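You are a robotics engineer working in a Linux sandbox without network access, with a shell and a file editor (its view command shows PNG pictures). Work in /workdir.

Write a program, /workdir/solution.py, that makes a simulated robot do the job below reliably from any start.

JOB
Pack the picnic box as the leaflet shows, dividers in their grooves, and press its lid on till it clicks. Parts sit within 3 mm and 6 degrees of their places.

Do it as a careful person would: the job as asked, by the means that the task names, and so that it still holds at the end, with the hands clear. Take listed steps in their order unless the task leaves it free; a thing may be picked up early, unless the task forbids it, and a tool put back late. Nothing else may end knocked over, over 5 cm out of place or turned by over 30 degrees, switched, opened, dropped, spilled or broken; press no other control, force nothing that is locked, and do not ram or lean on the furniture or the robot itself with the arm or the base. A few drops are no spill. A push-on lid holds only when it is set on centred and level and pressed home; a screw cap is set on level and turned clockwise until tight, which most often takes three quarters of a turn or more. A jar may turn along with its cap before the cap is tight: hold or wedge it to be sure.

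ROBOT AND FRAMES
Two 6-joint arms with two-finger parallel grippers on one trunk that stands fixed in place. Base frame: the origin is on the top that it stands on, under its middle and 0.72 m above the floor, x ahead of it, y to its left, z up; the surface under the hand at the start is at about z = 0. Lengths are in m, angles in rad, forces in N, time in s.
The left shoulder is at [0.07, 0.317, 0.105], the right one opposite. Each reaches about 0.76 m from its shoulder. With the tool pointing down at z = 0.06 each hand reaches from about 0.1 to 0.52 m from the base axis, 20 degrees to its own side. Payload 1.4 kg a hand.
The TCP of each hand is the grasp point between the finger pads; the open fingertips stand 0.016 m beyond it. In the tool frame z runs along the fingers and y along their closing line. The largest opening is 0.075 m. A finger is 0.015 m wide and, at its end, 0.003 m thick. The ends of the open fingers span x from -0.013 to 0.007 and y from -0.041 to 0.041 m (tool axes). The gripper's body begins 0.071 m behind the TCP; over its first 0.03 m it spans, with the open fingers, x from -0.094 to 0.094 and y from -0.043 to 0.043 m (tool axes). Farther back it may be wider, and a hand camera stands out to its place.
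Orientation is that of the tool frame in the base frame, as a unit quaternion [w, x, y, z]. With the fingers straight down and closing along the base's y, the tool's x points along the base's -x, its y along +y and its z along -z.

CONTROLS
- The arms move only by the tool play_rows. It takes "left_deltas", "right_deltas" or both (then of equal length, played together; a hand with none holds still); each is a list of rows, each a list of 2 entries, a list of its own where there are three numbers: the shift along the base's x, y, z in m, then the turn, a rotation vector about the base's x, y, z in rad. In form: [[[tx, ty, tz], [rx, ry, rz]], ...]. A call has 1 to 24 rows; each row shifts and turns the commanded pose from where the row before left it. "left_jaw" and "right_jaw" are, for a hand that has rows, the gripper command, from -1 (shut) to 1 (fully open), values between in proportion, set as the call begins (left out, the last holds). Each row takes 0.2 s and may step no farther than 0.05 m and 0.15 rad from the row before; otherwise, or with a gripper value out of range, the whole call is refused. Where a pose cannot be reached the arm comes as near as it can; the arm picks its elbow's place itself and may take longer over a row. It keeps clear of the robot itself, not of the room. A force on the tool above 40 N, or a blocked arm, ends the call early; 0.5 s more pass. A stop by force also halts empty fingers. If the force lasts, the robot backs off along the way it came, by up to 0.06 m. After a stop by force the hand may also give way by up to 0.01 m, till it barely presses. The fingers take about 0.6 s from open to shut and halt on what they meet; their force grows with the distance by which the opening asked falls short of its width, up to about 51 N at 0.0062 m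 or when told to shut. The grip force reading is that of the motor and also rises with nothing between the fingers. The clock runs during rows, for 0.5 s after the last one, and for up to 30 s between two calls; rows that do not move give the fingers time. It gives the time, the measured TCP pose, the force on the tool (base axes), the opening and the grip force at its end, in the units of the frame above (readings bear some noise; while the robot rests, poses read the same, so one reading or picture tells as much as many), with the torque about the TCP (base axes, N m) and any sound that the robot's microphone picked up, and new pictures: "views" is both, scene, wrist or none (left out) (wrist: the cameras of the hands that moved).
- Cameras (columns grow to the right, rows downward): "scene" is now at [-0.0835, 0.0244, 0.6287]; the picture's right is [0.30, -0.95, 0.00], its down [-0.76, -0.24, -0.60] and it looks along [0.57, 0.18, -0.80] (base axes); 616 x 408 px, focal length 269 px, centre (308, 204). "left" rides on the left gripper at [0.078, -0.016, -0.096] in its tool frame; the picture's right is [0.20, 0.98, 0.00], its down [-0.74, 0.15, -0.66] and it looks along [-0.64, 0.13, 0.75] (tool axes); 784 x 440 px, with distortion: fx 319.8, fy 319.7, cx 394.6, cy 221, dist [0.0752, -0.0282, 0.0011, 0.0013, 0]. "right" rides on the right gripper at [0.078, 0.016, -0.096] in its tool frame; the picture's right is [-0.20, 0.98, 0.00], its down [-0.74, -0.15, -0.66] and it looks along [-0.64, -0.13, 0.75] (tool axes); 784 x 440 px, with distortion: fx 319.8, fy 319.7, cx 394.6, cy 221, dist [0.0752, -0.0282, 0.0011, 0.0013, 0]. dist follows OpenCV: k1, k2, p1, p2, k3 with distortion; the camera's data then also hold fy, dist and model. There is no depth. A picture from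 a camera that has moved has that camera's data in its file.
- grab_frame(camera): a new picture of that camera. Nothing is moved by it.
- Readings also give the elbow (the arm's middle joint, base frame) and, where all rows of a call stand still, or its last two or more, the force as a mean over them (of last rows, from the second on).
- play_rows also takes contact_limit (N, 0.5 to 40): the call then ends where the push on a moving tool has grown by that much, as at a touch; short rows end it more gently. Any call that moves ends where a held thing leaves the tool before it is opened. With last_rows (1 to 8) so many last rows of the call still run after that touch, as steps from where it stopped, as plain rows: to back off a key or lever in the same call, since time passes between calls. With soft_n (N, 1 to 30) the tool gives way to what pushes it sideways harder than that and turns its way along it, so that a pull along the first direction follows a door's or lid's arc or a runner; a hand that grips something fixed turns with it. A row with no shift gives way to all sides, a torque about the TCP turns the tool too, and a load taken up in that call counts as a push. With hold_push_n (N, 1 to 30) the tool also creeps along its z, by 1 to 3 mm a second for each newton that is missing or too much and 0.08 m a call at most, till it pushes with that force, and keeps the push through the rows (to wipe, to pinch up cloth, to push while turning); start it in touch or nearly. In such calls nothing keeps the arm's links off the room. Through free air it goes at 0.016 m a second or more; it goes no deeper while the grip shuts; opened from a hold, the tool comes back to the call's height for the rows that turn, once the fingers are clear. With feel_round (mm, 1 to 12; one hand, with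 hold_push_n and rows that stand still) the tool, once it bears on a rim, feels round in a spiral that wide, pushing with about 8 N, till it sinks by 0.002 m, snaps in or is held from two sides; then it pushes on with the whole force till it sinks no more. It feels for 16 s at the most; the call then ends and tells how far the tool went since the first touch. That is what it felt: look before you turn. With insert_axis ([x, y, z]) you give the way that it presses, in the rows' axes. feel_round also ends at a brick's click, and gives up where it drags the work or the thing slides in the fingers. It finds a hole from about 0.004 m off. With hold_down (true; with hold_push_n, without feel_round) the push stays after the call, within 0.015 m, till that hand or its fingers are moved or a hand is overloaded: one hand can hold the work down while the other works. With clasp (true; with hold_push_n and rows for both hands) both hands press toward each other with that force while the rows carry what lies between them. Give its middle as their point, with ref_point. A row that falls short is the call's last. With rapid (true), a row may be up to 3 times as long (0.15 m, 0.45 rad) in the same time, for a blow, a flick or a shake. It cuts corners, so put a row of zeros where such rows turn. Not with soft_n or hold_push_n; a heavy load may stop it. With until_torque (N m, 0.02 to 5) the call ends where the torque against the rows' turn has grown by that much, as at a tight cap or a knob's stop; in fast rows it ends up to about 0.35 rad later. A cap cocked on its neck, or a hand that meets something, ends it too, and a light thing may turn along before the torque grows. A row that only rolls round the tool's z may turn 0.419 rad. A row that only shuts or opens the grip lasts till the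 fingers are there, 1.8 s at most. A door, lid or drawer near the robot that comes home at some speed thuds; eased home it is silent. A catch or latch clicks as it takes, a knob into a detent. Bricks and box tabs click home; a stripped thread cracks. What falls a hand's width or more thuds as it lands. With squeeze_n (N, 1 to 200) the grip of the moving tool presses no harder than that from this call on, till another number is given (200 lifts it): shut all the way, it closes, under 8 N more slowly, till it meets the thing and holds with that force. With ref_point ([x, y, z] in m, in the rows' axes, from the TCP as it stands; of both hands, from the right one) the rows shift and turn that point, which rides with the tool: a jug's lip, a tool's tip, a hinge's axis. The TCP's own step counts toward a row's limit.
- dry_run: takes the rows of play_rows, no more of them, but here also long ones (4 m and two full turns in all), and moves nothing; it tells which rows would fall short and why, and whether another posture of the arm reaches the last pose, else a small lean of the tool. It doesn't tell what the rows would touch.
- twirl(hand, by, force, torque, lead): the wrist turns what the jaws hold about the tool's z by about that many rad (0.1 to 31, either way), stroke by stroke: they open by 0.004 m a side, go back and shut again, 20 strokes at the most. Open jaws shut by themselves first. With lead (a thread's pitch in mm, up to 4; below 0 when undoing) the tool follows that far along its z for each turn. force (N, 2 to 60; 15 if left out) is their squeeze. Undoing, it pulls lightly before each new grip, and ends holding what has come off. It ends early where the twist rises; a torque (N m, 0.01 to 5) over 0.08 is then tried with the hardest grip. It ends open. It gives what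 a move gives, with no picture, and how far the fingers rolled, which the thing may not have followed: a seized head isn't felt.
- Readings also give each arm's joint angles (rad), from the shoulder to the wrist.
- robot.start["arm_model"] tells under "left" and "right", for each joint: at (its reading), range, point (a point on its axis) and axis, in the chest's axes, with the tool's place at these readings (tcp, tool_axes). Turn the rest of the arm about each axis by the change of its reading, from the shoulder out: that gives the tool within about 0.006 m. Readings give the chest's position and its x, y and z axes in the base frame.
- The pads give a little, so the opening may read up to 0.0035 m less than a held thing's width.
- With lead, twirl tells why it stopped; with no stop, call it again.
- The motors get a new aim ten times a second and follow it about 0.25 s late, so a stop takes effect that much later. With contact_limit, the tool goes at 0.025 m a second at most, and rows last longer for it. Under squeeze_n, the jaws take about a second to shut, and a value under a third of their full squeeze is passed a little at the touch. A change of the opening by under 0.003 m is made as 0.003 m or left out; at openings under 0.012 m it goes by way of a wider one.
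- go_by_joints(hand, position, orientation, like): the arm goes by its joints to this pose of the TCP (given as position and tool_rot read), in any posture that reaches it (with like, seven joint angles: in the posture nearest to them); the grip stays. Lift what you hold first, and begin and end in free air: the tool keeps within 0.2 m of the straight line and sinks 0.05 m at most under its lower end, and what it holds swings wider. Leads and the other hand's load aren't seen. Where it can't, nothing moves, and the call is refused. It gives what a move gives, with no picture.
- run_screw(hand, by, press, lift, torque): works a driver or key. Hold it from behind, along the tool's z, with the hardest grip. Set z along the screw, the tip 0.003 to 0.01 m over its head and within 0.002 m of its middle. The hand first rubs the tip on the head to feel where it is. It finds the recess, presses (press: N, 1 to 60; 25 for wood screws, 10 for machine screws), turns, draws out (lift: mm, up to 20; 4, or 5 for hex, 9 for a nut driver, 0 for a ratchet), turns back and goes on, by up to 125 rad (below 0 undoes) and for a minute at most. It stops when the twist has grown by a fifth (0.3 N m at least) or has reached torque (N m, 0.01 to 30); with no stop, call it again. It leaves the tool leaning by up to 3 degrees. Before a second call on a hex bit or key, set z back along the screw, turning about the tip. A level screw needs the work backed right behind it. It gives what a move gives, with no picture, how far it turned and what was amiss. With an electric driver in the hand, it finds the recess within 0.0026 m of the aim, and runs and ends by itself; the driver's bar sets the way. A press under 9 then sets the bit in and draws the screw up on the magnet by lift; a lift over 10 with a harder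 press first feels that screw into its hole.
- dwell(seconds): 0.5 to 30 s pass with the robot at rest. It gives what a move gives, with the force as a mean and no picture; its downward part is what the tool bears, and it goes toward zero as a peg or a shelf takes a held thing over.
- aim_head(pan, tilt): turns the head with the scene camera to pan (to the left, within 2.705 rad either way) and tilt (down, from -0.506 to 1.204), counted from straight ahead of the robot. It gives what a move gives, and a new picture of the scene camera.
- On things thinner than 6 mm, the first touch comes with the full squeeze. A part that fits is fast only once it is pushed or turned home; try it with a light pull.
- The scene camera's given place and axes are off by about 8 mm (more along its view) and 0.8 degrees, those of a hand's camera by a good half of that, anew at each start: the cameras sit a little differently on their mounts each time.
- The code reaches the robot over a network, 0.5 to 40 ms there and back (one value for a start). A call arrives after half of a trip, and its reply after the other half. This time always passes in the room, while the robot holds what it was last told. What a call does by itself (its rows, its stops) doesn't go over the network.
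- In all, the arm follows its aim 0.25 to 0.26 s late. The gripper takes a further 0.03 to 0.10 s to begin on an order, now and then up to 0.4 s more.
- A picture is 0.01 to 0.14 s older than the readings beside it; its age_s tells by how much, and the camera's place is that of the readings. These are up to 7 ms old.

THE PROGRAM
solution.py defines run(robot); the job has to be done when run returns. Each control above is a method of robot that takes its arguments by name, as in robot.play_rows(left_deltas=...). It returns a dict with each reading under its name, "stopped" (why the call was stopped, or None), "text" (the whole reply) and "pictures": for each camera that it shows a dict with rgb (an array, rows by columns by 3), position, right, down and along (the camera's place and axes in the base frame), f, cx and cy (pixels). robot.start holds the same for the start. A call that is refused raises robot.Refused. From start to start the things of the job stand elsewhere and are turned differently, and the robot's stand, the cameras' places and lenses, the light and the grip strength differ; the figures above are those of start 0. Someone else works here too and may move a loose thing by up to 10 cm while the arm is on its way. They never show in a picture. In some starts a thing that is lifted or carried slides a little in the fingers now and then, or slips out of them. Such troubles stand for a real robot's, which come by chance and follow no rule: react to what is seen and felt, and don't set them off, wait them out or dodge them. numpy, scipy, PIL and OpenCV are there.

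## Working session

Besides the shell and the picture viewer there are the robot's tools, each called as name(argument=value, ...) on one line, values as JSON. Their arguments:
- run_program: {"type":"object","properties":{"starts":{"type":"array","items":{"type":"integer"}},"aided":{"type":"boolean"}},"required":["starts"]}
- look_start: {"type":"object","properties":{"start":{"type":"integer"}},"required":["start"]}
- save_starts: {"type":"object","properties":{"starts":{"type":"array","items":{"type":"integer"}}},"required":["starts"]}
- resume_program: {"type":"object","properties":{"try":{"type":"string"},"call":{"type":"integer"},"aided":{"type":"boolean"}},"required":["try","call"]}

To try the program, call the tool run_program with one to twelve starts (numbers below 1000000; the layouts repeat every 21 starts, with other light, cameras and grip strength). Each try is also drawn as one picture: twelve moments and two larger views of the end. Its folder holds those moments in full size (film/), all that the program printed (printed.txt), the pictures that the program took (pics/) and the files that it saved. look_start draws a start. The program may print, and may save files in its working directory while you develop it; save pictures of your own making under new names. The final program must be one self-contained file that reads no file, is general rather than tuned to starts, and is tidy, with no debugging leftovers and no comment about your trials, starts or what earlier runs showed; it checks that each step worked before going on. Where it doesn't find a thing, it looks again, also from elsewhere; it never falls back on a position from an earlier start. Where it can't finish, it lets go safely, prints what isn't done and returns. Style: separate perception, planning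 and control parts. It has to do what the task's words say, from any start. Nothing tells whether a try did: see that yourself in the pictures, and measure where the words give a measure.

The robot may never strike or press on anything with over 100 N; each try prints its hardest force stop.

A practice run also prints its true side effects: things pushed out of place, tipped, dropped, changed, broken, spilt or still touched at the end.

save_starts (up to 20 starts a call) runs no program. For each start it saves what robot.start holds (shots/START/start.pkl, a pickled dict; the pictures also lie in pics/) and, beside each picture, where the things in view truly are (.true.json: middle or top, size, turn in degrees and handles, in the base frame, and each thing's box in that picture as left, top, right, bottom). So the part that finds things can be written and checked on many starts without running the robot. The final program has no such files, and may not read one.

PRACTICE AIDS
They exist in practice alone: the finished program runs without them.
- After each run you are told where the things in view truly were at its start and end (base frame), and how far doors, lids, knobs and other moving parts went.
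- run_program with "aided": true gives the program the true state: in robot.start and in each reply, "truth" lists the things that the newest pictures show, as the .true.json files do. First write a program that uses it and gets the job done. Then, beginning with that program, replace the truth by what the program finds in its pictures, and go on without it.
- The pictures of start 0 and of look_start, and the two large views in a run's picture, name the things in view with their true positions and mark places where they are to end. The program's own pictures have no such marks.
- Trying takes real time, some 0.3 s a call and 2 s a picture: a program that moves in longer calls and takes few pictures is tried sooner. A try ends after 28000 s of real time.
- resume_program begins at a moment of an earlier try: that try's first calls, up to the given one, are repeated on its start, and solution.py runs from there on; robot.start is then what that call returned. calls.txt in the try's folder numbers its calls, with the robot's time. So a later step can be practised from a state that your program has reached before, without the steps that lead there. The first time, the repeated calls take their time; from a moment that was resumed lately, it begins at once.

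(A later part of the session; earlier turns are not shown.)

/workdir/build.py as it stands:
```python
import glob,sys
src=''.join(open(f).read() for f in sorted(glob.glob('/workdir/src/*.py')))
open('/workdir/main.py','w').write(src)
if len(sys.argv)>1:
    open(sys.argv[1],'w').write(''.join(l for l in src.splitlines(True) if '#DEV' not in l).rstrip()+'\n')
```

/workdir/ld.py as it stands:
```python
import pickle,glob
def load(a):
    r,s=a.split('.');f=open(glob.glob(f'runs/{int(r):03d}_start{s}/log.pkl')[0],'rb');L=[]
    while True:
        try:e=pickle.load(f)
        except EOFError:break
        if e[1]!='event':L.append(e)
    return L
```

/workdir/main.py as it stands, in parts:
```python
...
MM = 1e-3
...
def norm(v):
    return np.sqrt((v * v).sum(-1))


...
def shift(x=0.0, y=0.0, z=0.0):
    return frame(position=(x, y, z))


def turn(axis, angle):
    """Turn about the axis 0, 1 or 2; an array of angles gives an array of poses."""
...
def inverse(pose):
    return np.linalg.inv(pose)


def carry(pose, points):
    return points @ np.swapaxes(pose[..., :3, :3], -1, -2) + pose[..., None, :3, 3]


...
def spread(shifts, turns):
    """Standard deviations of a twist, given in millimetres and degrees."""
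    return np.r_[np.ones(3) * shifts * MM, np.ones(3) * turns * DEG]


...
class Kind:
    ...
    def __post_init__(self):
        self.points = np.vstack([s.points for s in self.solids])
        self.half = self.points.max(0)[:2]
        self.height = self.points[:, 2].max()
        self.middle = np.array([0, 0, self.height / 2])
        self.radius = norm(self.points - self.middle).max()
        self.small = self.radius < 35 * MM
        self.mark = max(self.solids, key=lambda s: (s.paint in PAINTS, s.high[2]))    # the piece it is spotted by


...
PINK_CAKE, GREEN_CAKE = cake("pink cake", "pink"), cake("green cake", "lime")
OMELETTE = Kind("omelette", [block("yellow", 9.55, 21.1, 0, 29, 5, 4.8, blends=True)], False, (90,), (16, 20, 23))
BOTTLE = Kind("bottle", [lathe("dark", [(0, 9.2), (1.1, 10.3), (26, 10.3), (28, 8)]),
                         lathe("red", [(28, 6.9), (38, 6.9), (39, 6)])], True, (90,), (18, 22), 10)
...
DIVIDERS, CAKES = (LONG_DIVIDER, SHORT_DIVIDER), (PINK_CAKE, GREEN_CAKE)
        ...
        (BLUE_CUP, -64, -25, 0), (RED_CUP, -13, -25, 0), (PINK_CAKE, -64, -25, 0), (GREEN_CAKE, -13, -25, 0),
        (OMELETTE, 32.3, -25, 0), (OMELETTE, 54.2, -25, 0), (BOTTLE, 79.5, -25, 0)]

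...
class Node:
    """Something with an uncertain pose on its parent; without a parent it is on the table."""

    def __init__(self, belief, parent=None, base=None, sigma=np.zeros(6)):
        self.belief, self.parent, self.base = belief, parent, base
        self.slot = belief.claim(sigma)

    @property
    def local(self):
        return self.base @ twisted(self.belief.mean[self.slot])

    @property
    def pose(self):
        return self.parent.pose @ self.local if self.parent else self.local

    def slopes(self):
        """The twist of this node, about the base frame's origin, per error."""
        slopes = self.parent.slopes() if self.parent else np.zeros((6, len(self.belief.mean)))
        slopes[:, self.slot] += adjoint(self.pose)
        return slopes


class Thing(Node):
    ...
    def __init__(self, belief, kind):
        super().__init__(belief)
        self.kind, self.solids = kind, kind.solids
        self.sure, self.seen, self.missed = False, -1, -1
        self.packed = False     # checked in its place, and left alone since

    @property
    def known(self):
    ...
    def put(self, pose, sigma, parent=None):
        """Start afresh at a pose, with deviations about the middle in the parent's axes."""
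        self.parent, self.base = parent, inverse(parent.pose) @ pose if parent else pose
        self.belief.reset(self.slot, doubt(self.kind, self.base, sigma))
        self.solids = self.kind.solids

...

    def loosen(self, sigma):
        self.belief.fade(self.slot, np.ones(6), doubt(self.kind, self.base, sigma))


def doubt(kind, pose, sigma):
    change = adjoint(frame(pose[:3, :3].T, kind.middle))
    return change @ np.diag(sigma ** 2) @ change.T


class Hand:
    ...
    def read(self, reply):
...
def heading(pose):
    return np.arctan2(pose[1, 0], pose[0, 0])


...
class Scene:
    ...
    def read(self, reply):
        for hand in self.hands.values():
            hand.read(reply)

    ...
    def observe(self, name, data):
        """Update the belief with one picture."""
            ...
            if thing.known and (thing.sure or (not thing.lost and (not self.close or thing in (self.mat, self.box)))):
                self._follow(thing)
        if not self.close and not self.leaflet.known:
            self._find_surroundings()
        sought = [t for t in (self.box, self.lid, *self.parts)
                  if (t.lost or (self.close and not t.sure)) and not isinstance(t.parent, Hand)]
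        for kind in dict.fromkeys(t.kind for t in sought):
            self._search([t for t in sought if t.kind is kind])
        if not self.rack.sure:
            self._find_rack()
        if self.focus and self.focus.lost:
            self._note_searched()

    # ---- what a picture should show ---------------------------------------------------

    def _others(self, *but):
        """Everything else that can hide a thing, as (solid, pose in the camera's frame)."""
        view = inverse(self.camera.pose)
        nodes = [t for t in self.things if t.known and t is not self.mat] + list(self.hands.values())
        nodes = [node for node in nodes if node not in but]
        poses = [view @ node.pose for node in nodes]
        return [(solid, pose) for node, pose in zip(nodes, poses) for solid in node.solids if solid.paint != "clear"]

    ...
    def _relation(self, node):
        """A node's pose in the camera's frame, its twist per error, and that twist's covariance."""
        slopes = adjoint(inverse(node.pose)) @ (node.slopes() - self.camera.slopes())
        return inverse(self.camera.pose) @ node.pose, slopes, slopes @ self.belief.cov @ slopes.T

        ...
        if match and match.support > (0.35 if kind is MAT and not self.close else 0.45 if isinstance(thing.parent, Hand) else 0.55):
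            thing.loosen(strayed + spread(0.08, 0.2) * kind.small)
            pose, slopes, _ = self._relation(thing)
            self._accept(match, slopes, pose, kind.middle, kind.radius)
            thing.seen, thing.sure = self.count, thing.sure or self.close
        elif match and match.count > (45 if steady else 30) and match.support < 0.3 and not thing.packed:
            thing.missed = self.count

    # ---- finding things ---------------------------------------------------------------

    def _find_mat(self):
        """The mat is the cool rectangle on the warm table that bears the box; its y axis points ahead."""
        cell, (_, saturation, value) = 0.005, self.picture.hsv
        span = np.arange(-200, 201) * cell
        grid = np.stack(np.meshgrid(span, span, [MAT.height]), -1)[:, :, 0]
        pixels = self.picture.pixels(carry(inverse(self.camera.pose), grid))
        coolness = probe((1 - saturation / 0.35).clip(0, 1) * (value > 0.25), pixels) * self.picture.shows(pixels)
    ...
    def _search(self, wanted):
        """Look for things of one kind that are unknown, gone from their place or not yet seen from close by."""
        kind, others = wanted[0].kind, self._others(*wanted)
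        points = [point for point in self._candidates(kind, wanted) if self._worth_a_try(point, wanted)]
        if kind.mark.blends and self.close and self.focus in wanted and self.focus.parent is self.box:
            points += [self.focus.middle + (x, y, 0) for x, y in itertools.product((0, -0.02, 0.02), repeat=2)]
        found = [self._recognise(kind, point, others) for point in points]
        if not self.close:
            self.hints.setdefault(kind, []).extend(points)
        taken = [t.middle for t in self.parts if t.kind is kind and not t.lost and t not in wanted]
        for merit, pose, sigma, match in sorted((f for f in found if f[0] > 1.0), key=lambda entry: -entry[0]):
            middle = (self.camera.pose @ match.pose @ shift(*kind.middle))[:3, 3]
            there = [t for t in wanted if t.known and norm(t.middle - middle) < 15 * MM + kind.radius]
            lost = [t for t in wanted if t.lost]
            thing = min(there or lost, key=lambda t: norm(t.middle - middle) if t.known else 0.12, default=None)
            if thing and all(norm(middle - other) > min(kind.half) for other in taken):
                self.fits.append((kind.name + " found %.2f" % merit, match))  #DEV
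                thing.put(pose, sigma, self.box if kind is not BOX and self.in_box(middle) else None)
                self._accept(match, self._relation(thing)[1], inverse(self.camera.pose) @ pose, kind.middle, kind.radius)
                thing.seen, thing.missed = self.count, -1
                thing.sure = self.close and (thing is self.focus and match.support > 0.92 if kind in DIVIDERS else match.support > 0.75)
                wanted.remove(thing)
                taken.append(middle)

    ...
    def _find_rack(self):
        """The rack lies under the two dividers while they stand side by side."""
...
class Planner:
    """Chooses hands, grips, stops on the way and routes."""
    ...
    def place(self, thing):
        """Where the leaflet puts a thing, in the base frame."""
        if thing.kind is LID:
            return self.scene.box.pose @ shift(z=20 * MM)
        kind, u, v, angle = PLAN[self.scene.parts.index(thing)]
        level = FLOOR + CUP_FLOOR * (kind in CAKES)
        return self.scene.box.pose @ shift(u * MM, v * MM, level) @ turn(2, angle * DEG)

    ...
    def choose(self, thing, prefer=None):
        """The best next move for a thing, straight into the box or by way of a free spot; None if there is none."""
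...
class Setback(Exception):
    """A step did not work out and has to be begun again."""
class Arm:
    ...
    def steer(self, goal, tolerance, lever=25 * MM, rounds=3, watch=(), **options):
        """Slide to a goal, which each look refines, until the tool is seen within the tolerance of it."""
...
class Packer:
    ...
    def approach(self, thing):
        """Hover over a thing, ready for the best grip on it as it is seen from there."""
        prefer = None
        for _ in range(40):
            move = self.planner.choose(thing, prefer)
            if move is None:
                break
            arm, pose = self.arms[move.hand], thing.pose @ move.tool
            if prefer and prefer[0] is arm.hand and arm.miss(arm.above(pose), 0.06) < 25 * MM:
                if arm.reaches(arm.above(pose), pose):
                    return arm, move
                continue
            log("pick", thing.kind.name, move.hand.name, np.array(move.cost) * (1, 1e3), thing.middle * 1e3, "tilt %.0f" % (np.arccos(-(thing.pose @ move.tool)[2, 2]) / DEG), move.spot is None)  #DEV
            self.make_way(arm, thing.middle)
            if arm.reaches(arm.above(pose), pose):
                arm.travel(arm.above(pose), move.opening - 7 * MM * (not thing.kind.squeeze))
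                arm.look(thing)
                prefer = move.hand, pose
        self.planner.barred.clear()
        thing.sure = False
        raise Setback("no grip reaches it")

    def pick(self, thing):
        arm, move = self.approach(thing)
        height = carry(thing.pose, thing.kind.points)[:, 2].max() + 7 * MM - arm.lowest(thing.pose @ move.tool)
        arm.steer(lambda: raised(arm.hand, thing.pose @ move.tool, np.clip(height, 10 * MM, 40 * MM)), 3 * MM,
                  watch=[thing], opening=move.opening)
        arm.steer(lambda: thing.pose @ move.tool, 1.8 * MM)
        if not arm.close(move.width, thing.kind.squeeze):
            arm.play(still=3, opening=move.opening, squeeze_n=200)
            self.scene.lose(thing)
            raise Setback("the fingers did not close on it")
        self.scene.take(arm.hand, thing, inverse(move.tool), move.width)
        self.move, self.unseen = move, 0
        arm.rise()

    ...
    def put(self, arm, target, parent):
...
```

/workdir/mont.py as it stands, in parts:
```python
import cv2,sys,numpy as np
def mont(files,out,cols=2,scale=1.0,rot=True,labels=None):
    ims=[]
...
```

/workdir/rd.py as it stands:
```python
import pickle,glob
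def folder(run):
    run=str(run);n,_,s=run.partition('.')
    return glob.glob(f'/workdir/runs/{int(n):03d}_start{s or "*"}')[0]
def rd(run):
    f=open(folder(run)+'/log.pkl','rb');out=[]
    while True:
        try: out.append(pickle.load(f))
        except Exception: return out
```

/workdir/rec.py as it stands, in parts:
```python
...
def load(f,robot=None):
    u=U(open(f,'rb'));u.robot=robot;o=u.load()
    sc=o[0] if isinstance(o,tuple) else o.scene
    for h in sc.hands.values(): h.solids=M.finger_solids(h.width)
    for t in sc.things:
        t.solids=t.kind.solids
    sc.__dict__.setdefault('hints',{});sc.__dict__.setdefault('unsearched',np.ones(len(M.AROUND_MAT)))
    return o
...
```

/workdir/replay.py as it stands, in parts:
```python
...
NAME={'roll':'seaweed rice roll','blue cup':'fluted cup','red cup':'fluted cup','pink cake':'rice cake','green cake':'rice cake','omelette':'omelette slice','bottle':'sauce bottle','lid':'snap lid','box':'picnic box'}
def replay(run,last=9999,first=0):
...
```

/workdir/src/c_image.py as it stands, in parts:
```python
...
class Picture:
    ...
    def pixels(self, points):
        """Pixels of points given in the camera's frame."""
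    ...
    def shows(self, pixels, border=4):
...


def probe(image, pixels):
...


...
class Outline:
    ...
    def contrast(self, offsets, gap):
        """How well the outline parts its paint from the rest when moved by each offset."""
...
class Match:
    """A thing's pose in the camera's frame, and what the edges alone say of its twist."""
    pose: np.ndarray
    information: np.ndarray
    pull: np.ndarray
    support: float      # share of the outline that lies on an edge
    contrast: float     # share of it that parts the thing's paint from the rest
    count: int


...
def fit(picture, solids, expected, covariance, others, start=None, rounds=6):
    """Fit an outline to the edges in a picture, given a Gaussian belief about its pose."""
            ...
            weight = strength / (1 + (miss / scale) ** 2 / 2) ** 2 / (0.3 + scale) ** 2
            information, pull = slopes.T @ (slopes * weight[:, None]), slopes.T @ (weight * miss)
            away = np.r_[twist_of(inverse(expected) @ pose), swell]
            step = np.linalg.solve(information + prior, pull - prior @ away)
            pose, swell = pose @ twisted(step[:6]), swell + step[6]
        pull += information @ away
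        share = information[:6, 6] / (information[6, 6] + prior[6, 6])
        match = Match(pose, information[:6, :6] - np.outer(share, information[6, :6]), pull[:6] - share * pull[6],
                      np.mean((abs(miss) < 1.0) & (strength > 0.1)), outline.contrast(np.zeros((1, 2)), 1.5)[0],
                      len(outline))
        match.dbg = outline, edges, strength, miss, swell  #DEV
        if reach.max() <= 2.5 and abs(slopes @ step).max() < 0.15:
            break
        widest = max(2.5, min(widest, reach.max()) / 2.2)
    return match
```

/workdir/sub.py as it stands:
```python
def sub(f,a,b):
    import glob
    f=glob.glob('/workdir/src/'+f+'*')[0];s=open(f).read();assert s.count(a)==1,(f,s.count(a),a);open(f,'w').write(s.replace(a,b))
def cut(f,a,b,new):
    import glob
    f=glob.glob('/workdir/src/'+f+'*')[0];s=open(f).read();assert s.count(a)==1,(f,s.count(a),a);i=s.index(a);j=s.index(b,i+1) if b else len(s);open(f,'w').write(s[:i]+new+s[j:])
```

View /workdir/v/a.png

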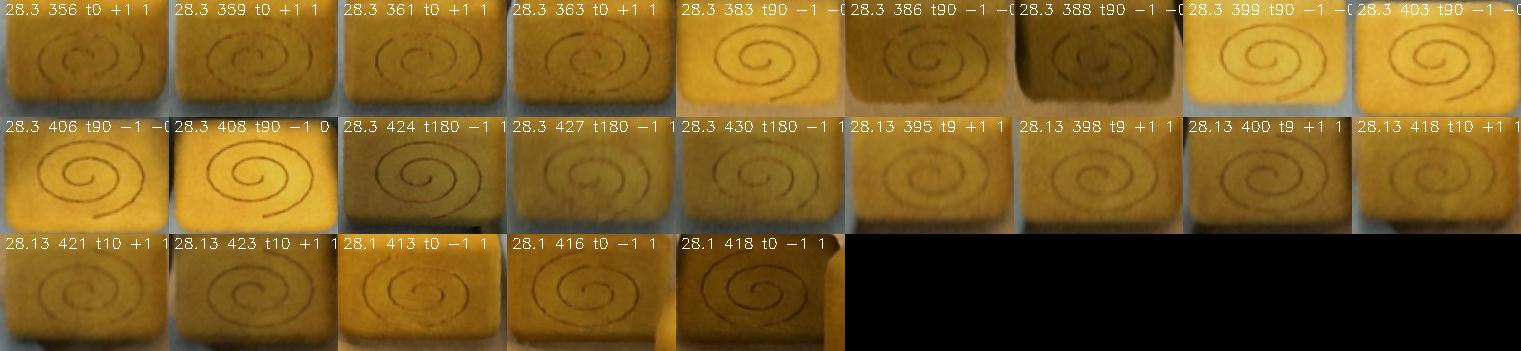

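```bash
cd /workdir; cat > e.py <<'E'
from sub import *
sub('b','(OMELETTE, 32.3, -25, 0), (OMELETTE, 54.2, -25, 0), (BOTTLE, 79.5, -25, 0)','(OMELETTE, 32.3, -25, 0), (OMELETTE, 54.2, -25, 0), (BOTTLE, 79, -25, 0)')
sub('c','''    contrast: float     # share''','''    snugness: float     # the same, counting each point less the farther it is from the edge
    contrast: float     # share''')
sub('c','''np.mean((abs(miss) < 1.0) & (strength > 0.1)), outline.contrast(np.zeros((1, 2)), 1.5)[0],
                      len(outline))''','''np.mean((strength > 0.1) & (abs(miss) < 1.0)), np.mean((strength > 0.1) / (1 + (miss / 0.4) ** 2)),
                      outline.contrast(np.zeros((1, 2)), 1.5)[0], len(outline))''')
open('src/c_image.py','a').write('''def swirl_score(picture, pose):
    """How well the line on an omelette's visible face follows a spiral that ends at the slice's top."""
    angle = np.linspace(0, 14, 240)
    radius, face = (2 + angle) * MM, -np.sign(pose[:3, 0] @ pose[:3, 3]) * OMELETTE.half[0]
    spirals = [np.stack([face + 0 * angle, hand * radius * np.cos(angle) + y, 0.665 * radius * np.sin(angle) + z], -1)
               for hand in (-1, 1) for y in np.linspace(-1.5, 1.5, 7) * MM for z in np.linspace(-0.8, 0.8, 5) * MM]
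    light = picture.rgb.sum(-1) + 30
    line = (1 - light / cv2.GaussianBlur(light, (0, 0), 2)).clip(-0.08, 0.08)
    return (probe(line, picture.pixels(carry(pose, np.array(spirals) + OMELETTE.middle))) @ radius).max() / radius.sum() / 0.08


''')
sub('b','''        self.radius = norm(self.points - self.middle).max()
''','''        self.radius = norm(self.points - self.middle).max()
        self.flip = shift(*self.middle) @ turn(1, np.pi) @ shift(*-self.middle)
''')
sub('d','''        self.packed = False     # checked in its place, and left alone since
''','''        self.packed = False     # checked in its place, and left alone since
        self.reversal = 0.0     # the evidence that its top is where its foot is believed to be
''')
sub('d','''    def loosen(self, sigma):''','''    def reconsider(self):
        """Swap top and foot if the evidence says so."""
        if self.reversal > 0:
            self.put(self.pose @ self.kind.flip, spread(0.7, 2), self.parent)
            self.reversal *= -1

    def loosen(self, sigma):''')
sub('d','''        if not self.rack.sure:
            self._find_rack()
''','''        if not self.rack.sure:
            self._find_rack()
        for thing in self.parts:
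            if self.close and self.shows(thing) and abs(thing.pose[2, 2]) < 0.5 and not isinstance(thing.parent, Hand):
                thing.reversal += self._weigh_ends(thing)
''')
sub('d','''    # ---- finding things ---''','''    def _weigh_ends(self, thing):
        """What the picture says for a toppled thing being the other way round."""
        kind, pose = thing.kind, self._relation(thing)[0]
        if kind is OMELETTE:
            return swirl_score(self.picture, pose @ kind.flip) - swirl_score(self.picture, pose)
        loose, others = doubt(kind, np.eye(4), spread(1.5, 8)), self._others(thing)
        believed, turned = (fit(self.picture, kind.solids, way, loose, others) for way in (pose, pose @ kind.flip))
        slope = np.clip(thing.pose[2, 2], -0.15, 0.15) * (kind in CAKES)    # a cake's narrower top lies lower
        return slope + (turned.snugness - believed.snugness if believed and turned else 0)

    # ---- finding things ---''')
sub('d','''                thing.seen, thing.missed = self.count, -1
''','''                thing.seen, thing.missed, thing.reversal = self.count, -1, 0.0
''')
sub('f','''            move = self.planner.choose(thing, prefer)
''','''            thing.reconsider()
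            move = self.planner.choose(thing, prefer)
''')
E
tail -c 60 src/c_image.py | od -c | tail -3; python3 e.py; python3 build.py; cat > e.py <<'E'
import re
s=open('rec.py').read()
s=s.replace("        t.solids=t.kind.solids\n","        t.solids=t.kind.solids;t.__dict__.setdefault('reversal',0.)\n");open('rec.py','w').write(s)
E
python3 e.py; cat > a.py <<'E'
from replay import *
for run,a,b in (('28.3',353,364),('28.3',380,431),('28.13',392,402),('28.13',415,425),('28.1',400,470)):
  for n,nm,sc,truth in replay(run,b,a):
    t=sc.focus
    if n<a or not t or t.kind is not OMELETTE or not sc.shows(t) or t.parent: continue
    pose=sc._relation(t)[0]
    print(run,n,'%.2f %.2f rev %.2f'%(swirl_score(sc.picture,pose),swirl_score(sc.picture,pose@OMELETTE.flip),t.reversal),end=' | ')
print()
for run,a,b,kind in (('28.13',331,351,GREEN_CAKE),('28.9',291,330,PINK_CAKE),('28.9',474,495,BOTTLE)):
  for n,nm,sc,truth in replay(run,b,a):
    t=[x for x in sc.parts if x.kind is kind][0];print(n,'%.2f'%t.reversal,end=' | ')
  print()
E
python3 a.py
```

```text
0000040   )       /       2   .   2   )  \n                   r   e   t
0000060   u   r   n       m   a   t   c   h  \n  \n  \n
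0000074
28.3 356 0.51 0.12 rev 0.00 | 28.3 359 0.57 0.06 rev 0.00 | 28.3 361 0.56 0.12 rev 0.00 | 28.3 363 0.57 0.17 rev 0.00 | 28.3 383 -0.07 0.70 rev 0.77 | 28.3 386 0.03 0.73 rev 1.47 | 28.3 388 0.17 0.66 rev 1.95 | 28.3 399 0.01 0.79 rev 2.73 | 28.3 403 -0.05 0.79 rev 3.56 | 28.3 406 -0.05 0.90 rev 4.51 | 28.3 408 -0.03 0.88 rev 5.42 | 28.3 424 0.00 0.76 rev 5.42 | 28.3 427 0.09 0.57 rev 5.42 | 28.3 430 -0.01 0.60 rev 5.42 | 28.13 395 0.68 0.12 rev 0.00 | 28.13 398 0.79 0.29 rev 0.00 | 28.13 400 0.83 0.29 rev 0.00 | 28.13 418 0.60 0.14 rev 0.00 | 28.13 421 0.65 0.05 rev 0.00 | 28.13 423 0.83 0.05 rev 0.00 | 28.1 413 0.48 0.14 rev 0.00 | 28.1 416 0.79 -0.04 rev 0.00 | 28.1 418 0.73 0.04 rev 0.00 | 
336 0.13 | 340 0.37 | 345 0.66 | 348 0.88 | 350 1.01 | 
294 -0.24 | 298 -0.41 | 301 -0.57 | 303 -0.71 | 305 -0.78 | 307 -0.92 | 314 -0.92 | 316 -0.92 | 319 -1.29 | 324 -1.68 | 327 -2.06 | 329 -2.29 | 
484 -0.48 | 487 -0.63 | 489 -1.04 | 491 -1.21 | 493 -1.49 | 495 -1.86 | 
```

```bash
cd /workdir; cat > e.py <<'E'
from sub import *
sub('d','''        """Swap top and foot if the evidence says so."""
        if self.reversal > 0:
            self.put(self.pose @ self.kind.flip, spread(0.7, 2), self.parent)
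            self.reversal *= -1
''','''        """Swap a toppled thing's top and foot if the evidence says so, and tell whether it did."""
        swap = self.reversal > 0 and self.toppled
        if swap:
            self.put(self.pose @ self.kind.flip, spread(0.7, 2), self.parent)
            self.reversal *= -1
        return swap
''')
sub('d','''    @property
    def middle(self):''','''    @property
    def toppled(self):
        return abs(self.pose[2, 2]) < 0.5

    @property
    def middle(self):''')
sub('d','abs(thing.pose[2, 2]) < 0.5 and not isinstance','thing.toppled and not isinstance')
sub('f','''        arm.steer(lambda: thing.pose @ move.tool, 1.8 * MM)
''','''        if thing.reconsider():
            raise Setback("it lies the other way round")
        arm.steer(lambda: thing.pose @ move.tool, 1.8 * MM)
''')
E
python3 e.py; python3 build.py; cat > rel.py <<'E'
"""rel.py run : estimated error in the box before and after each release"""
import sys,glob,re,rec,main as M,numpy as np
from ld import load
n,_,s=sys.argv[1].partition('.');R={}
for d in sorted(glob.glob(f'/workdir/runs/{int(n):03d}_start{s or "*"}')):
    snaps=sorted(glob.glob(d+'/snap/[0-9]*.pkl'));st=d.split('start')[-1]
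    L={k:q for k,nm,kw,q in load(n+'.'+st) if nm=='play_rows'}
    for l in open(d+'/dev.txt'):
        m=re.match(r' *(\d+) .*DONE (\D+) ([\d.]+) \[(.*)\]',l)
        if not m or 'divider' in m[2] or 'lid' in m[2]: continue
        k=int(m[1]);prev=[f for f in snaps if int(f[-9:-5])<k][-1]
        sc,nm,data,tr=rec.load(prev);sc.observe(nm,data);h=sc.hands[nm];t=h.held
        if not t: continue
        P=M.Planner(sc);B=sc.box.pose[:3,:3];pl=P.place(t)
        e0=(t.middle-(pl@M.shift(*t.kind.middle))[:3,3])@B*1e3;tilt=np.arccos(t.pose[2,2])/M.DEG
        e1=np.array(m[4].split(),float)[:3];T=B.T@h.pose[:3,:3]
        F=np.array(L[int(prev[-9:-5])-1][nm+'_wrist_force'])@B
        print(f"{st:>2} {k} {m[2][:6]:6} {nm[0]} u{(M.inverse(sc.box.pose)@pl)[0,3]*1e3:3.0f} y{np.degrees(np.arctan2(T[1,1],T[0,1]))%180:3.0f} x{np.degrees(np.arctan2(T[1,0],T[0,0])):4.0f} p{np.degrees(np.arccos(-T[2,2])):2.0f} pre({e0[0]:4.1f} {e0[1]:4.1f} {e0[2]:4.1f}) t{tilt:.0f} d({e1[0]-e0[0]:4.1f} {e1[1]-e0[1]:4.1f}) F{F.round(0)}")
E
python3 rel.py 28 > e.txt; sort -k3,3 -k5,6 e.txt
```

```text
 1 285 blue c l u-64 y 81 x  -9 p10 pre(-0.8  0.1  1.7) t0 d(-1.3 -0.2) F[ 2. -0. -1.]
 1 313 blue c l u-64 y 80 x -10 p11 pre(-0.2 -0.6  1.6) t0 d(-2.0 -0.3) F[-1.  0.  1.]
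 3 285 blue c l u-64 y 80 x -10 p10 pre( 0.3 -0.2  1.0) t1 d(-1.8 -0.5) F[-1. -0.  1.]
 9 264 blue c l u-64 y 90 x   0 p12 pre(-0.4  0.2  1.0) t0 d(-2.0 -0.4) F[0. 0. 0.]
13 253 blue c l u-64 y 69 x -21 p19 pre(-0.3  0.2  0.7) t0 d(-1.2  0.1) F[-0.  1. -0.]
14 301 blue c l u-64 y 80 x -10 p10 pre(-0.7  0.4  0.8) t0 d(-1.5  0.1) F[ 0. -1. -1.]
14 329 blue c l u-64 y 81 x  -9 p11 pre( 0.5  0.9  1.0) t0 d(-1.5 -0.1) F[ 1. -1. -0.]
 5 324 blue c r u-64 y 79 x -11 p10 pre( 0.6 -0.3  1.1) t0 d(-0.8  0.3) F[ 1. -0.  0.]
 5 539 blue c r u-64 y 70 x -19 p11 pre(-0.9  1.5  2.2) t1 d(-1.2 -0.2) F[-0. -0.  1.]
 1 515 bottle l u 79 y 90 x   0 p10 pre( 1.0 -0.9  0.5) t0 d(-0.9  0.1) F[ 0. -2. -0.]
 3 465 bottle l u 79 y 90 x   0 p10 pre( 0.9 -0.5  0.4) t0 d(-1.1 -0.1) F[ 1. -2.  3.]
 5 501 bottle r u 79 y 89 x  -1 p 9 pre( 1.0  1.1  0.8) t0 d(-1.3 -0.1) F[ 2. -1. -0.]
 9 528 bottle l u 79 y 90 x   0 p10 pre( 2.4 -1.5  0.7) t1 d(-1.7 -0.2) F[-0. -3.  4.]
13 458 bottle l u 79 y 89 x  -1 p10 pre( 1.5 -0.3  0.1) t1 d(-0.5  0.1) F[-0.  0.  1.]
14 483 bottle l u 79 y 90 x  -0 p10 pre( 0.7  0.3  0.7) t0 d(-0.7 -0.1) F[ 1. -1. -0.]
 9 389 green  l u-13 y 22 x -68 p 2 pre(-0.8 -0.6  2.5) t0 d( 4.0  3.4) F[-2.  0.  2.]
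 9 417 green  l u-13 y 20 x -70 p 2 pre(-0.0 -0.1  2.3) t0 d(-0.5  2.7) F[-2.  1.  0.]
14 415 green  l u-13 y110 x-160 p 1 pre( 0.4 -0.7  2.5) t0 d( 0.3 -0.1) F[ 1. -1. -1.]
 3 353 green  l u-13 y111 x-160 p 2 pre(-0.2 -0.8  3.7) t0 d( 1.1  1.1) F[ 1. -1. -1.]
13 495 green  l u-13 y119 x-151 p 1 pre(-1.3 -0.4  2.8) t0 d( 0.6  1.4) F[ 1. -0. -0.]
 9 647 green  l u-13 y140 x  50 p14 pre(-0.4  0.6  3.9) t0 d( 0.8  2.4) F[ 0. -1. -0.]
13 392 green  l u-13 y140 x  50 p 2 pre(-0.5  0.6  1.9) t0 d(-0.4 -0.1) F[ 1. -1.  0.]
 5 429 green  r u-13 y141 x  51 p 2 pre( 0.3 -0.3  2.0) t0 d(-1.1 -1.3) F[-1.  1.  0.]
13 528 green  l u-13 y141 x  51 p 0 pre(-0.3 -0.2  3.0) t0 d(-0.6 -1.2) F[-1. -1. -0.]
 1 409 green  l u-13 y151 x  61 p 2 pre(-0.4  1.0  3.0) t0 d( 0.2 -2.0) F[-0. -1. -0.]
 1 440 omelet r u 32 y 90 x   0 p41 pre(-1.2  0.2  3.2) t0 d(-1.9 -0.2) F[ 3.  1. -0.]
 1 472 omelet l u 32 y 90 x  -0 p29 pre( 1.0 -0.2  0.7) t1 d(-1.0 -0.9) F[ 0. -2. -0.]
 3 380 omelet l u 32 y 90 x  -0 p20 pre(-0.3  0.2  0.1) t0 d(-0.0 -0.2) F[-1. -0. -0.]
 5 452 omelet r u 32 y 90 x  -0 p18 pre( 0.2 -0.5  0.6) t0 d(-0.6  0.1) F[-0.  0. -0.]
 9 447 omelet l u 32 y 90 x 180 p14 pre(-0.1 -0.5  0.1) t0 d(-0.7 -0.1) F[ 0. -1. -1.]
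13 415 omelet l u 32 y 90 x  -0 p20 pre(-0.3  0.6  0.8) t0 d(-0.2 -0.0) F[ 1. -1. -0.]
14 440 omelet l u 32 y 90 x 180 p15 pre( 0.1 -0.0  0.8) t0 d(-0.6  0.0) F[-0. -0. -1.]
 1 495 omelet l u 54 y 90 x  -0 p 7 pre(-0.5  0.1  0.4) t0 d( 0.7  0.0) F[ 1. -2. -1.]
 3 445 omelet l u 54 y 90 x  -0 p 9 pre( 0.6 -0.4  0.6) t1 d(-0.1 -0.2) F[ 1. -0.  1.]
 5 479 omelet r u 54 y 90 x  -0 p 6 pre( 0.9  0.5  0.8) t1 d( 0.3  0.2) F[ 1. -1. -0.]
 9 474 omelet l u 54 y 90 x  -0 p16 pre(-0.0  0.7  1.0) t0 d( 1.3 -0.2) F[-1. -1. -2.]
13 438 omelet l u 54 y 90 x  -0 p31 pre( 1.3 -0.4 -0.1) t0 d(-0.3  0.2) F[ 1. -2. -1.]
14 463 omelet l u 54 y 90 x  -0 p10 pre(-0.3  0.3  0.6) t0 d( 0.8  0.0) F[ 0. -1.  1.]
 1 386 pink c l u-64 y120 x-150 p 1 pre(-0.7  0.3  2.6) t0 d( 0.6 -0.2) F[ 1.  0. -1.]
 3 328 pink c l u-64 y151 x  61 p 1 pre(-0.6  0.6  3.6) t0 d(-0.5 -1.8) F[ 1. -0. -1.]
 9 366 pink c l u-64 y151 x  61 p 5 pre( 0.4  0.2  3.5) t0 d(-1.7 -1.4) F[-1.  0.  1.]
13 302 pink c l u-64 y150 x  60 p 1 pre(-1.5 -0.8  2.8) t0 d(-3.3  0.6) F[ 1.  0. -0.]
13 331 pink c l u-64 y151 x  61 p 1 pre(-1.4  0.2  2.0) t0 d(-0.4 -0.5) F[ 0. -1. -0.]
14 372 pink c l u-64 y119 x-151 p 2 pre( 0.3  1.1  3.2) t0 d( 0.3 -0.9) F[-0.  1. -0.]
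 5 373 pink c r u-64 y150 x  60 p 3 pre(-0.8  0.0  3.4) t0 d( 0.3 -3.5) F[-1.  2.  1.]
 5 406 pink c r u-64 y150 x  60 p 1 pre( 1.0 -0.5  3.5) t0 d(-0.6 -0.9) F[ 0. -1. -0.]
 5 574 pink c r u-64 y149 x  59 p 1 pre(-1.1  0.4  2.8) t0 d(-2.0 -0.3) F[-0.  2. -1.]
 1 336 red cu l u-13 y 81 x  -9 p11 pre(-0.5  0.4  0.3) t0 d(-0.8  0.1) F[-1.  2.  1.]
 3 305 red cu l u-13 y 80 x -10 p11 pre( 0.5 -0.4  1.0) t0 d(-0.8  0.1) F[-0. -1.  0.]
 9 287 red cu l u-13 y 91 x   1 p 1 pre( 0.1 -0.3  1.5) t0 d(-1.5 -0.8) F[ 1. -0.  2.]
 9 564 red cu l u-13 y 80 x -10 p 2 pre(-0.2  0.1  0.7) t0 d(-0.1  0.3) F[-0. -0. -1.]
13 277 red cu l u-13 y 91 x   1 p 1 pre( 0.5  0.9  1.2) t0 d(-2.2  0.1) F[-0.  0.  0.]
14 349 red cu l u-13 y 81 x  -9 p11 pre( 0.2  0.0  0.8) t0 d(-1.3 -0.0) F[ 1. -3.  0.]
 5 344 red cu r u-13 y 80 x -10 p10 pre( 1.0 -0.2  0.3) t0 d(-0.6 -0.0) F[-1.  1.  1.]
 1 206 roll   l u 21 y  0 x -90 p45 pre(-0.3  3.2  3.4) t1 d(-2.6  1.6) F[ 1. -1.  0.]
 1 237 roll   l u 21 y 31 x -59 p10 pre(-0.0  0.1  0.9) t0 d( 0.0 -0.1) F[ 0. -1. -1.]
 3 172 roll   l u 21 y 10 x -80 p40 pre( 0.6  0.5  0.8) t0 d(-0.1 -0.2) F[ 1. -1. -1.]
 5 275 roll   r u 21 y139 x-131 p 1 pre( 0.1 -0.1  0.4) t0 d( 0.1  0.3) F[1. 0. 1.]
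 9 182 roll   l u 21 y 31 x -59 p30 pre(-0.3 -0.7  0.0) t0 d(-0.0 -0.7) F[-0.  1.  2.]
13 203 roll   l u 21 y140 x-130 p15 pre( 0.1  0.9 -0.1) t0 d(-0.0 -0.0) F[ 1. -1. -1.]
14 227 roll   l u 21 y140 x-130 p 0 pre( 0.8 -0.2  0.4) t0 d(-0.4 -0.2) F[-1.  1. -1.]
 1 263 roll   l u 63 y 10 x -80 p40 pre( 0.0 -0.2  0.4) t0 d(-0.2  0.3) F[ 0. -1. -1.]
 3 263 roll   l u 63 y140 x-130 p 0 pre(-0.7 -0.3  0.6) t0 d( 0.1  0.0) F[ 0. -1.  1.]
 5 302 roll   r u 63 y150 x-120 p 0 pre( 0.8 -0.0  0.4) t0 d( 0.1  0.3) F[-0. -1.  1.]
 9 239 roll   l u 63 y139 x-131 p 0 pre( 0.5  0.5  0.8) t0 d( 0.1 -0.3) F[-1. -2. -1.]
13 229 roll   l u 63 y 20 x -70 p40 pre( 0.9  0.8  0.3) t0 d( 0.4 -0.2) F[ 0.  0. -1.]
14 277 roll   l u 63 y141 x-129 p 0 pre( 0.3 -0.9 -0.3) t1 d( 0.0 -0.9) F[ 0.  1. -0.]
 3 149 roll   l u-21 y 30 x -60 p19 pre( 0.0  0.0  0.2) t0 d(-0.3 -0.1) F[ 1. -1.  0.]
13 178 roll   l u-21 y 30 x -60 p20 pre( 0.1 -0.6  1.0) t0 d( 0.1 -0.3) F[ 2. -1.  0.]
14 186 roll   l u-21 y140 x-130 p 0 pre( 0.1  0.1  0.5) t0 d(-0.1  0.0) F[ 0. -1. -0.]
 9 153 roll   l u-21 y141 x-129 p15 pre( 0.9  0.3  0.4) t0 d( 0.0  0.0) F[ 0. -1. -1.]
 5 246 roll   r u-21 y149 x-121 p 1 pre( 0.8  0.1 -0.3) t0 d(-0.0  0.0) F[-0.  2.  1.]
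 1 157 roll   l u-21 y150 x-120 p 1 pre(-1.0  1.4  1.2) t0 d( 0.1 -0.4) F[-1.  0.  0.]
 3 122 roll   l u-63 y  1 x -89 p10 pre(-0.6 -0.3  0.0) t0 d(-0.0 -0.3) F[-1.  1. -0.]
 5 175 roll   r u-63 y 10 x -80 p20 pre(-0.1 -0.1  0.5) t0 d( 0.2 -0.7) F[ 2. -1. -1.]
 9 126 roll   l u-63 y  0 x -90 p10 pre( 0.3 -0.0 -0.5) t0 d( 0.1 -0.6) F[ 0. -1. -0.]
13 150 roll   l u-63 y  1 x -89 p10 pre( 0.2  0.1  0.5) t0 d( 0.0  0.0) F[-2.  1.  1.]
 1 128 roll   l u-63 y179 x -91 p10 pre(-0.9 -0.2  0.6) t0 d( 0.1  0.2) F[ 1. -1. -1.]
 5 141 roll   l u-63 y180 x -90 p20 pre(-0.6 -0.4  0.6) t0 d(-1.4 -0.6) F[-2. -3. -1.]
14 128 roll   l u-63 y180 x -90 p10 pre( 0.4  0.1  0.7) t0 d(-0.0 -0.1) F[ 0. -2. -1.]
```

```bash
cd /workdir; cat > rel.py <<'E'
"""rel.py run.. : estimated and true error in the box before and after each release, along the tool's x and y"""
import sys,glob,re,rec,main as M,numpy as np,collections
from ld import load
from replay import NAME
np.set_printoptions(precision=1,suppress=True,sign=' ',floatmode='fixed')
R=collections.defaultdict(list)
for arg in sys.argv[1:]:
 n,_,s=arg.partition('.')
 for d in sorted(glob.glob(f'/workdir/runs/{int(n):03d}_start{s or "*"}')):
    snaps=sorted(glob.glob(d+'/snap/[0-9]*.pkl'));st=d.split('start')[-1]
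    for l in open(d+'/dev.txt'):
        m=re.match(r' *(\d+) .*DONE (\D+) ([\d.]+) \[(.*)\]',l)
        if not m or 'divider' in m[2] or 'lid' in m[2]: continue
        k=int(m[1]);fs=[f for f in snaps if int(f[-9:-5])<=k][-2:];row=[]
        for f in fs:
            sc,nm,data,tr=rec.load(f);sc.observe(nm,data);h=sc.hands[nm];t=sc.focus
            P=M.Planner(sc);B=sc.box.pose[:3,:3];pl=(P.place(t)@M.shift(*t.kind.middle))[:3,3]
            if f is fs[0]: A=M.turn(2,M.heading(h.pose))[:3,:3]
            e=(t.middle-pl)@A*1e3
            b=[x for x in tr if x['name']=='picnic box'][0];yaw=b['yaw']+180*round((M.heading(sc.box.pose)/M.DEG-b['yaw'])/180)
            TB=M.shift(*b['centre'][:2],.006)@M.turn(2,yaw*M.DEG);tp=M.carry(TB@M.inverse(sc.box.pose),pl[None])[0]
            c=min((x for x in tr if x['name']==NAME.get(t.kind.name,t.kind.name)),key=lambda x:np.linalg.norm(x['centre']-tp))
            row+=[e,(c['centre']-tp)@A*1e3]
        kind=m[2].split()[-1];R[kind].append(row)
        if kind=='cake' or np.hypot(*row[3][:2])>2: print(st,k,kind,*row)
for k,v in R.items():
    v=np.array(v);print(k,len(v),'pre est/true, post est/true\n  med',*np.median(v,0),'\n  sd ',*v.std(0),' est-true sd',(v[:,0]-v[:,1]).std(0),(v[:,2]-v[:,3]).std(0))
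E
python3 rel.py 28
```

```text
1 128 roll [ 0.2 -0.9  0.6] [ 1.8 -1.3  0.0] [ 0.0 -0.8  0.2] [ 1.8 -1.3  0.0]
1 206 roll [-3.2 -0.3  3.4] [-3.9 -1.9  8.0] [-4.9 -2.9  0.3] [-3.2 -2.6  0.0]
1 263 roll [ 0.2  0.0  0.4] [ 2.6  0.2  0.0] [-0.1 -0.2 -0.1] [ 2.6  0.2  0.0]
1 386 cake [ 0.4 -0.6  2.6] [-0.1  0.6  1.5] [ 0.0 -0.1  0.1] [ 0.2 -0.4  0.5]
1 409 cake [ 0.7  0.9  3.0] [ 1.0  0.2  2.5] [-1.0 -0.3  0.1] [ 1.0  0.2  0.5]
1 440 omelette [-1.2  0.2  3.2] [-1.9 -1.2  2.5] [-3.1  0.0  0.2] [-1.9 -1.2  0.5]
1 472 omelette [ 1.0 -0.2  0.7] [-0.5 -2.6  0.5] [-0.0 -1.1  0.3] [-0.5 -2.6  0.5]
13 178 roll [ 0.6 -0.3  1.0] [ 1.7 -1.3  1.0] [ 0.9 -0.2  0.3] [ 1.7 -1.3  0.0]
13 302 cake [-1.4  0.9  2.8] [-1.7 -0.3  1.5] [-2.6  4.1  0.2] [-2.1  1.9 -0.5]
13 331 cake [-0.5  1.3  2.0] [-1.4  0.7  0.5] [-1.2  1.4  0.2] [-1.4  0.7  0.5]
13 392 cake [ 0.1  0.8  1.9] [ 2.1  0.8  1.5] [-0.2  1.0  0.1] [ 1.1  0.9 -0.5]
13 438 omelette [ 1.3 -0.4 -0.1] [ 2.1 -0.2  0.5] [ 1.0 -0.2 -0.1] [ 2.1 -0.2  0.5]
13 495 cake [ 1.3 -0.3  2.9] [ 1.9  0.5  1.5] [ 0.1 -1.2  0.1] [ 1.9  0.5 -0.5]
13 528 cake [-0.4  0.1  3.0] [ 0.0  0.0  1.5] [-1.6 -0.2  0.2] [ 0.0  0.0 -0.5]
14 227 roll [-0.3  0.7  0.4] [ 0.8  1.8  1.0] [ 0.1  0.6  0.0] [ 0.8  1.8 -0.0]
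14 277 roll [ 0.5  0.8 -0.3] [ 1.6  2.0  1.0] [ 1.2  1.4 -0.1] [ 1.6  2.0  0.0]
14 372 cake [-0.8 -0.9  3.2] [-1.1  0.3  2.5] [-0.7  0.1  0.1] [-1.1  0.3  0.5]
14 415 cake [-0.1  0.8  2.5] [-0.5  1.4  2.5] [-0.4  1.0  0.0] [-0.5  1.4  0.5]
3 328 cake [ 0.2  0.8  3.6] [ 0.1  0.4  0.5] [-1.6  0.4  0.1] [ 0.1  0.4  0.5]
3 353 cake [ 0.5  0.7  3.7] [-0.1  0.5  3.5] [-0.9  0.1  0.2] [-1.0  0.1  0.5]
5 141 roll [ 0.4 -0.6  0.6] [ 2.5 -1.0  2.0] [ 1.0 -1.9  0.2] [ 2.5 -1.0  0.0]
5 175 roll [ 0.0 -0.2  0.5] [ 2.5 -0.5  1.0] [ 0.8  0.0  0.0] [ 2.5 -0.5  0.0]
5 373 cake [-0.4  0.7  3.4] [-1.9  1.2  0.5] [-3.3 -1.4  0.2] [-2.6 -1.5  0.5]
5 406 cake [ 0.0 -1.2  3.5] [-0.4 -1.4  1.5] [-1.0 -1.0  0.2] [-0.4 -1.4  0.5]
5 429 cake [-0.0 -0.5  2.0] [-0.8 -0.6  0.5] [-1.7 -0.4  0.2] [-1.4  0.1  0.5]
5 479 omelette [ 0.9  0.5  0.8] [ 1.8  1.0  0.5] [ 1.2  0.7 -0.0] [ 1.8  1.0  0.5]
5 574 cake [-0.2  1.2  2.8] [-0.9 -0.5  1.5] [-1.5  2.7  0.2] [-0.0  0.0 -0.5]
9 366 cake [ 0.4 -0.2  3.5] [-2.1  0.0 -0.5] [-1.6  0.6  0.1] [-1.9  1.0  0.5]
9 389 cake [ 0.3 -0.9  2.5] [-1.8 -2.0 -0.5] [-1.4  4.0  0.1] [-2.0  3.4 -0.5]
9 417 cake [ 0.1 -0.1  2.3] [-2.2 -1.1  0.5] [-2.6  0.4  0.2] [-2.1  1.1 -0.5]
9 474 omelette [-0.0  0.7  1.0] [ 1.0  1.0  1.5] [ 1.3  0.5 -0.1] [ 2.4  1.0  0.5]
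9 528 bottle [ 2.4 -1.5  0.7] [ 0.9 -1.2  0.5] [ 1.2 -1.7  0.1] [ 1.6 -1.9  0.5]
9 647 cake [ 0.2  0.7  3.9] [ 1.9  0.3  5.5] [ 2.5  1.6  1.2] [ 2.0  1.3 -0.5]
roll 26 pre est/true, post est/true
  med [-0.1  0.0  0.5] [ 0.8  0.2  1.0] [-0.1 -0.0  0.1] [ 0.6  0.2  0.0] 
  sd  [ 0.7  0.6  0.7] [ 1.3  0.9  1.5] [ 1.1  0.9  0.1] [ 1.2  1.0  0.0]  est-true sd [ 0.8  0.6  1.0] [ 0.7  0.6  0.1]
cup 16 pre est/true, post est/true
  med [ 0.0  0.1  1.0] [-0.4  0.2  0.5] [-1.4 -0.2  0.2] [-0.4  0.1 -0.5] 
  sd  [ 0.6  0.5  0.5] [ 0.4  0.5  0.7] [ 0.8  0.6  0.1] [ 0.5  0.5  0.0]  est-true sd [ 0.6  0.4  0.4] [ 0.9  0.5  0.1]
cake 19 pre est/true, post est/true
  med [ 0.1  0.7  2.9] [-0.5  0.3  1.5] [-1.2  0.4  0.2] [-0.5  0.4  0.5] 
  sd  [ 0.6  0.8  0.6] [ 1.3  0.9  1.4] [ 1.2  1.5  0.2] [ 1.3  1.1  0.5]  est-true sd [ 1.2  0.8  1.3] [ 0.8  0.9  0.6]
omelette 13 pre est/true, post est/true
  med [-0.0  0.2  0.6] [ 0.5  0.1  0.5] [ 0.5  0.0 -0.0] [ 0.5  0.2  0.5] 
  sd  [ 0.7  0.4  0.8] [ 1.0  1.0  0.6] [ 1.1  0.5  0.1] [ 1.2  1.0  0.0]  est-true sd [ 0.8  0.9  0.5] [ 0.7  0.7  0.1]
bottle 6 pre est/true, post est/true
  med [ 1.0 -0.4  0.6] [ 0.5 -0.5  0.5] [ 0.6 -0.4  0.1] [ 0.6 -0.5  0.5] 
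  sd  [ 0.6  0.8  0.2] [ 0.5  0.7  0.4] [ 0.5  0.8  0.0] [ 0.6  0.8  0.0]  est-true sd [ 0.5  0.6  0.4] [ 0.5  0.6  0.0]
```

```bash
cd /workdir; python3 rv.py 28.3 5 150 110 285:400:215 305:400:215 328:400:215 353:400:215
```

```text
(no output)
```

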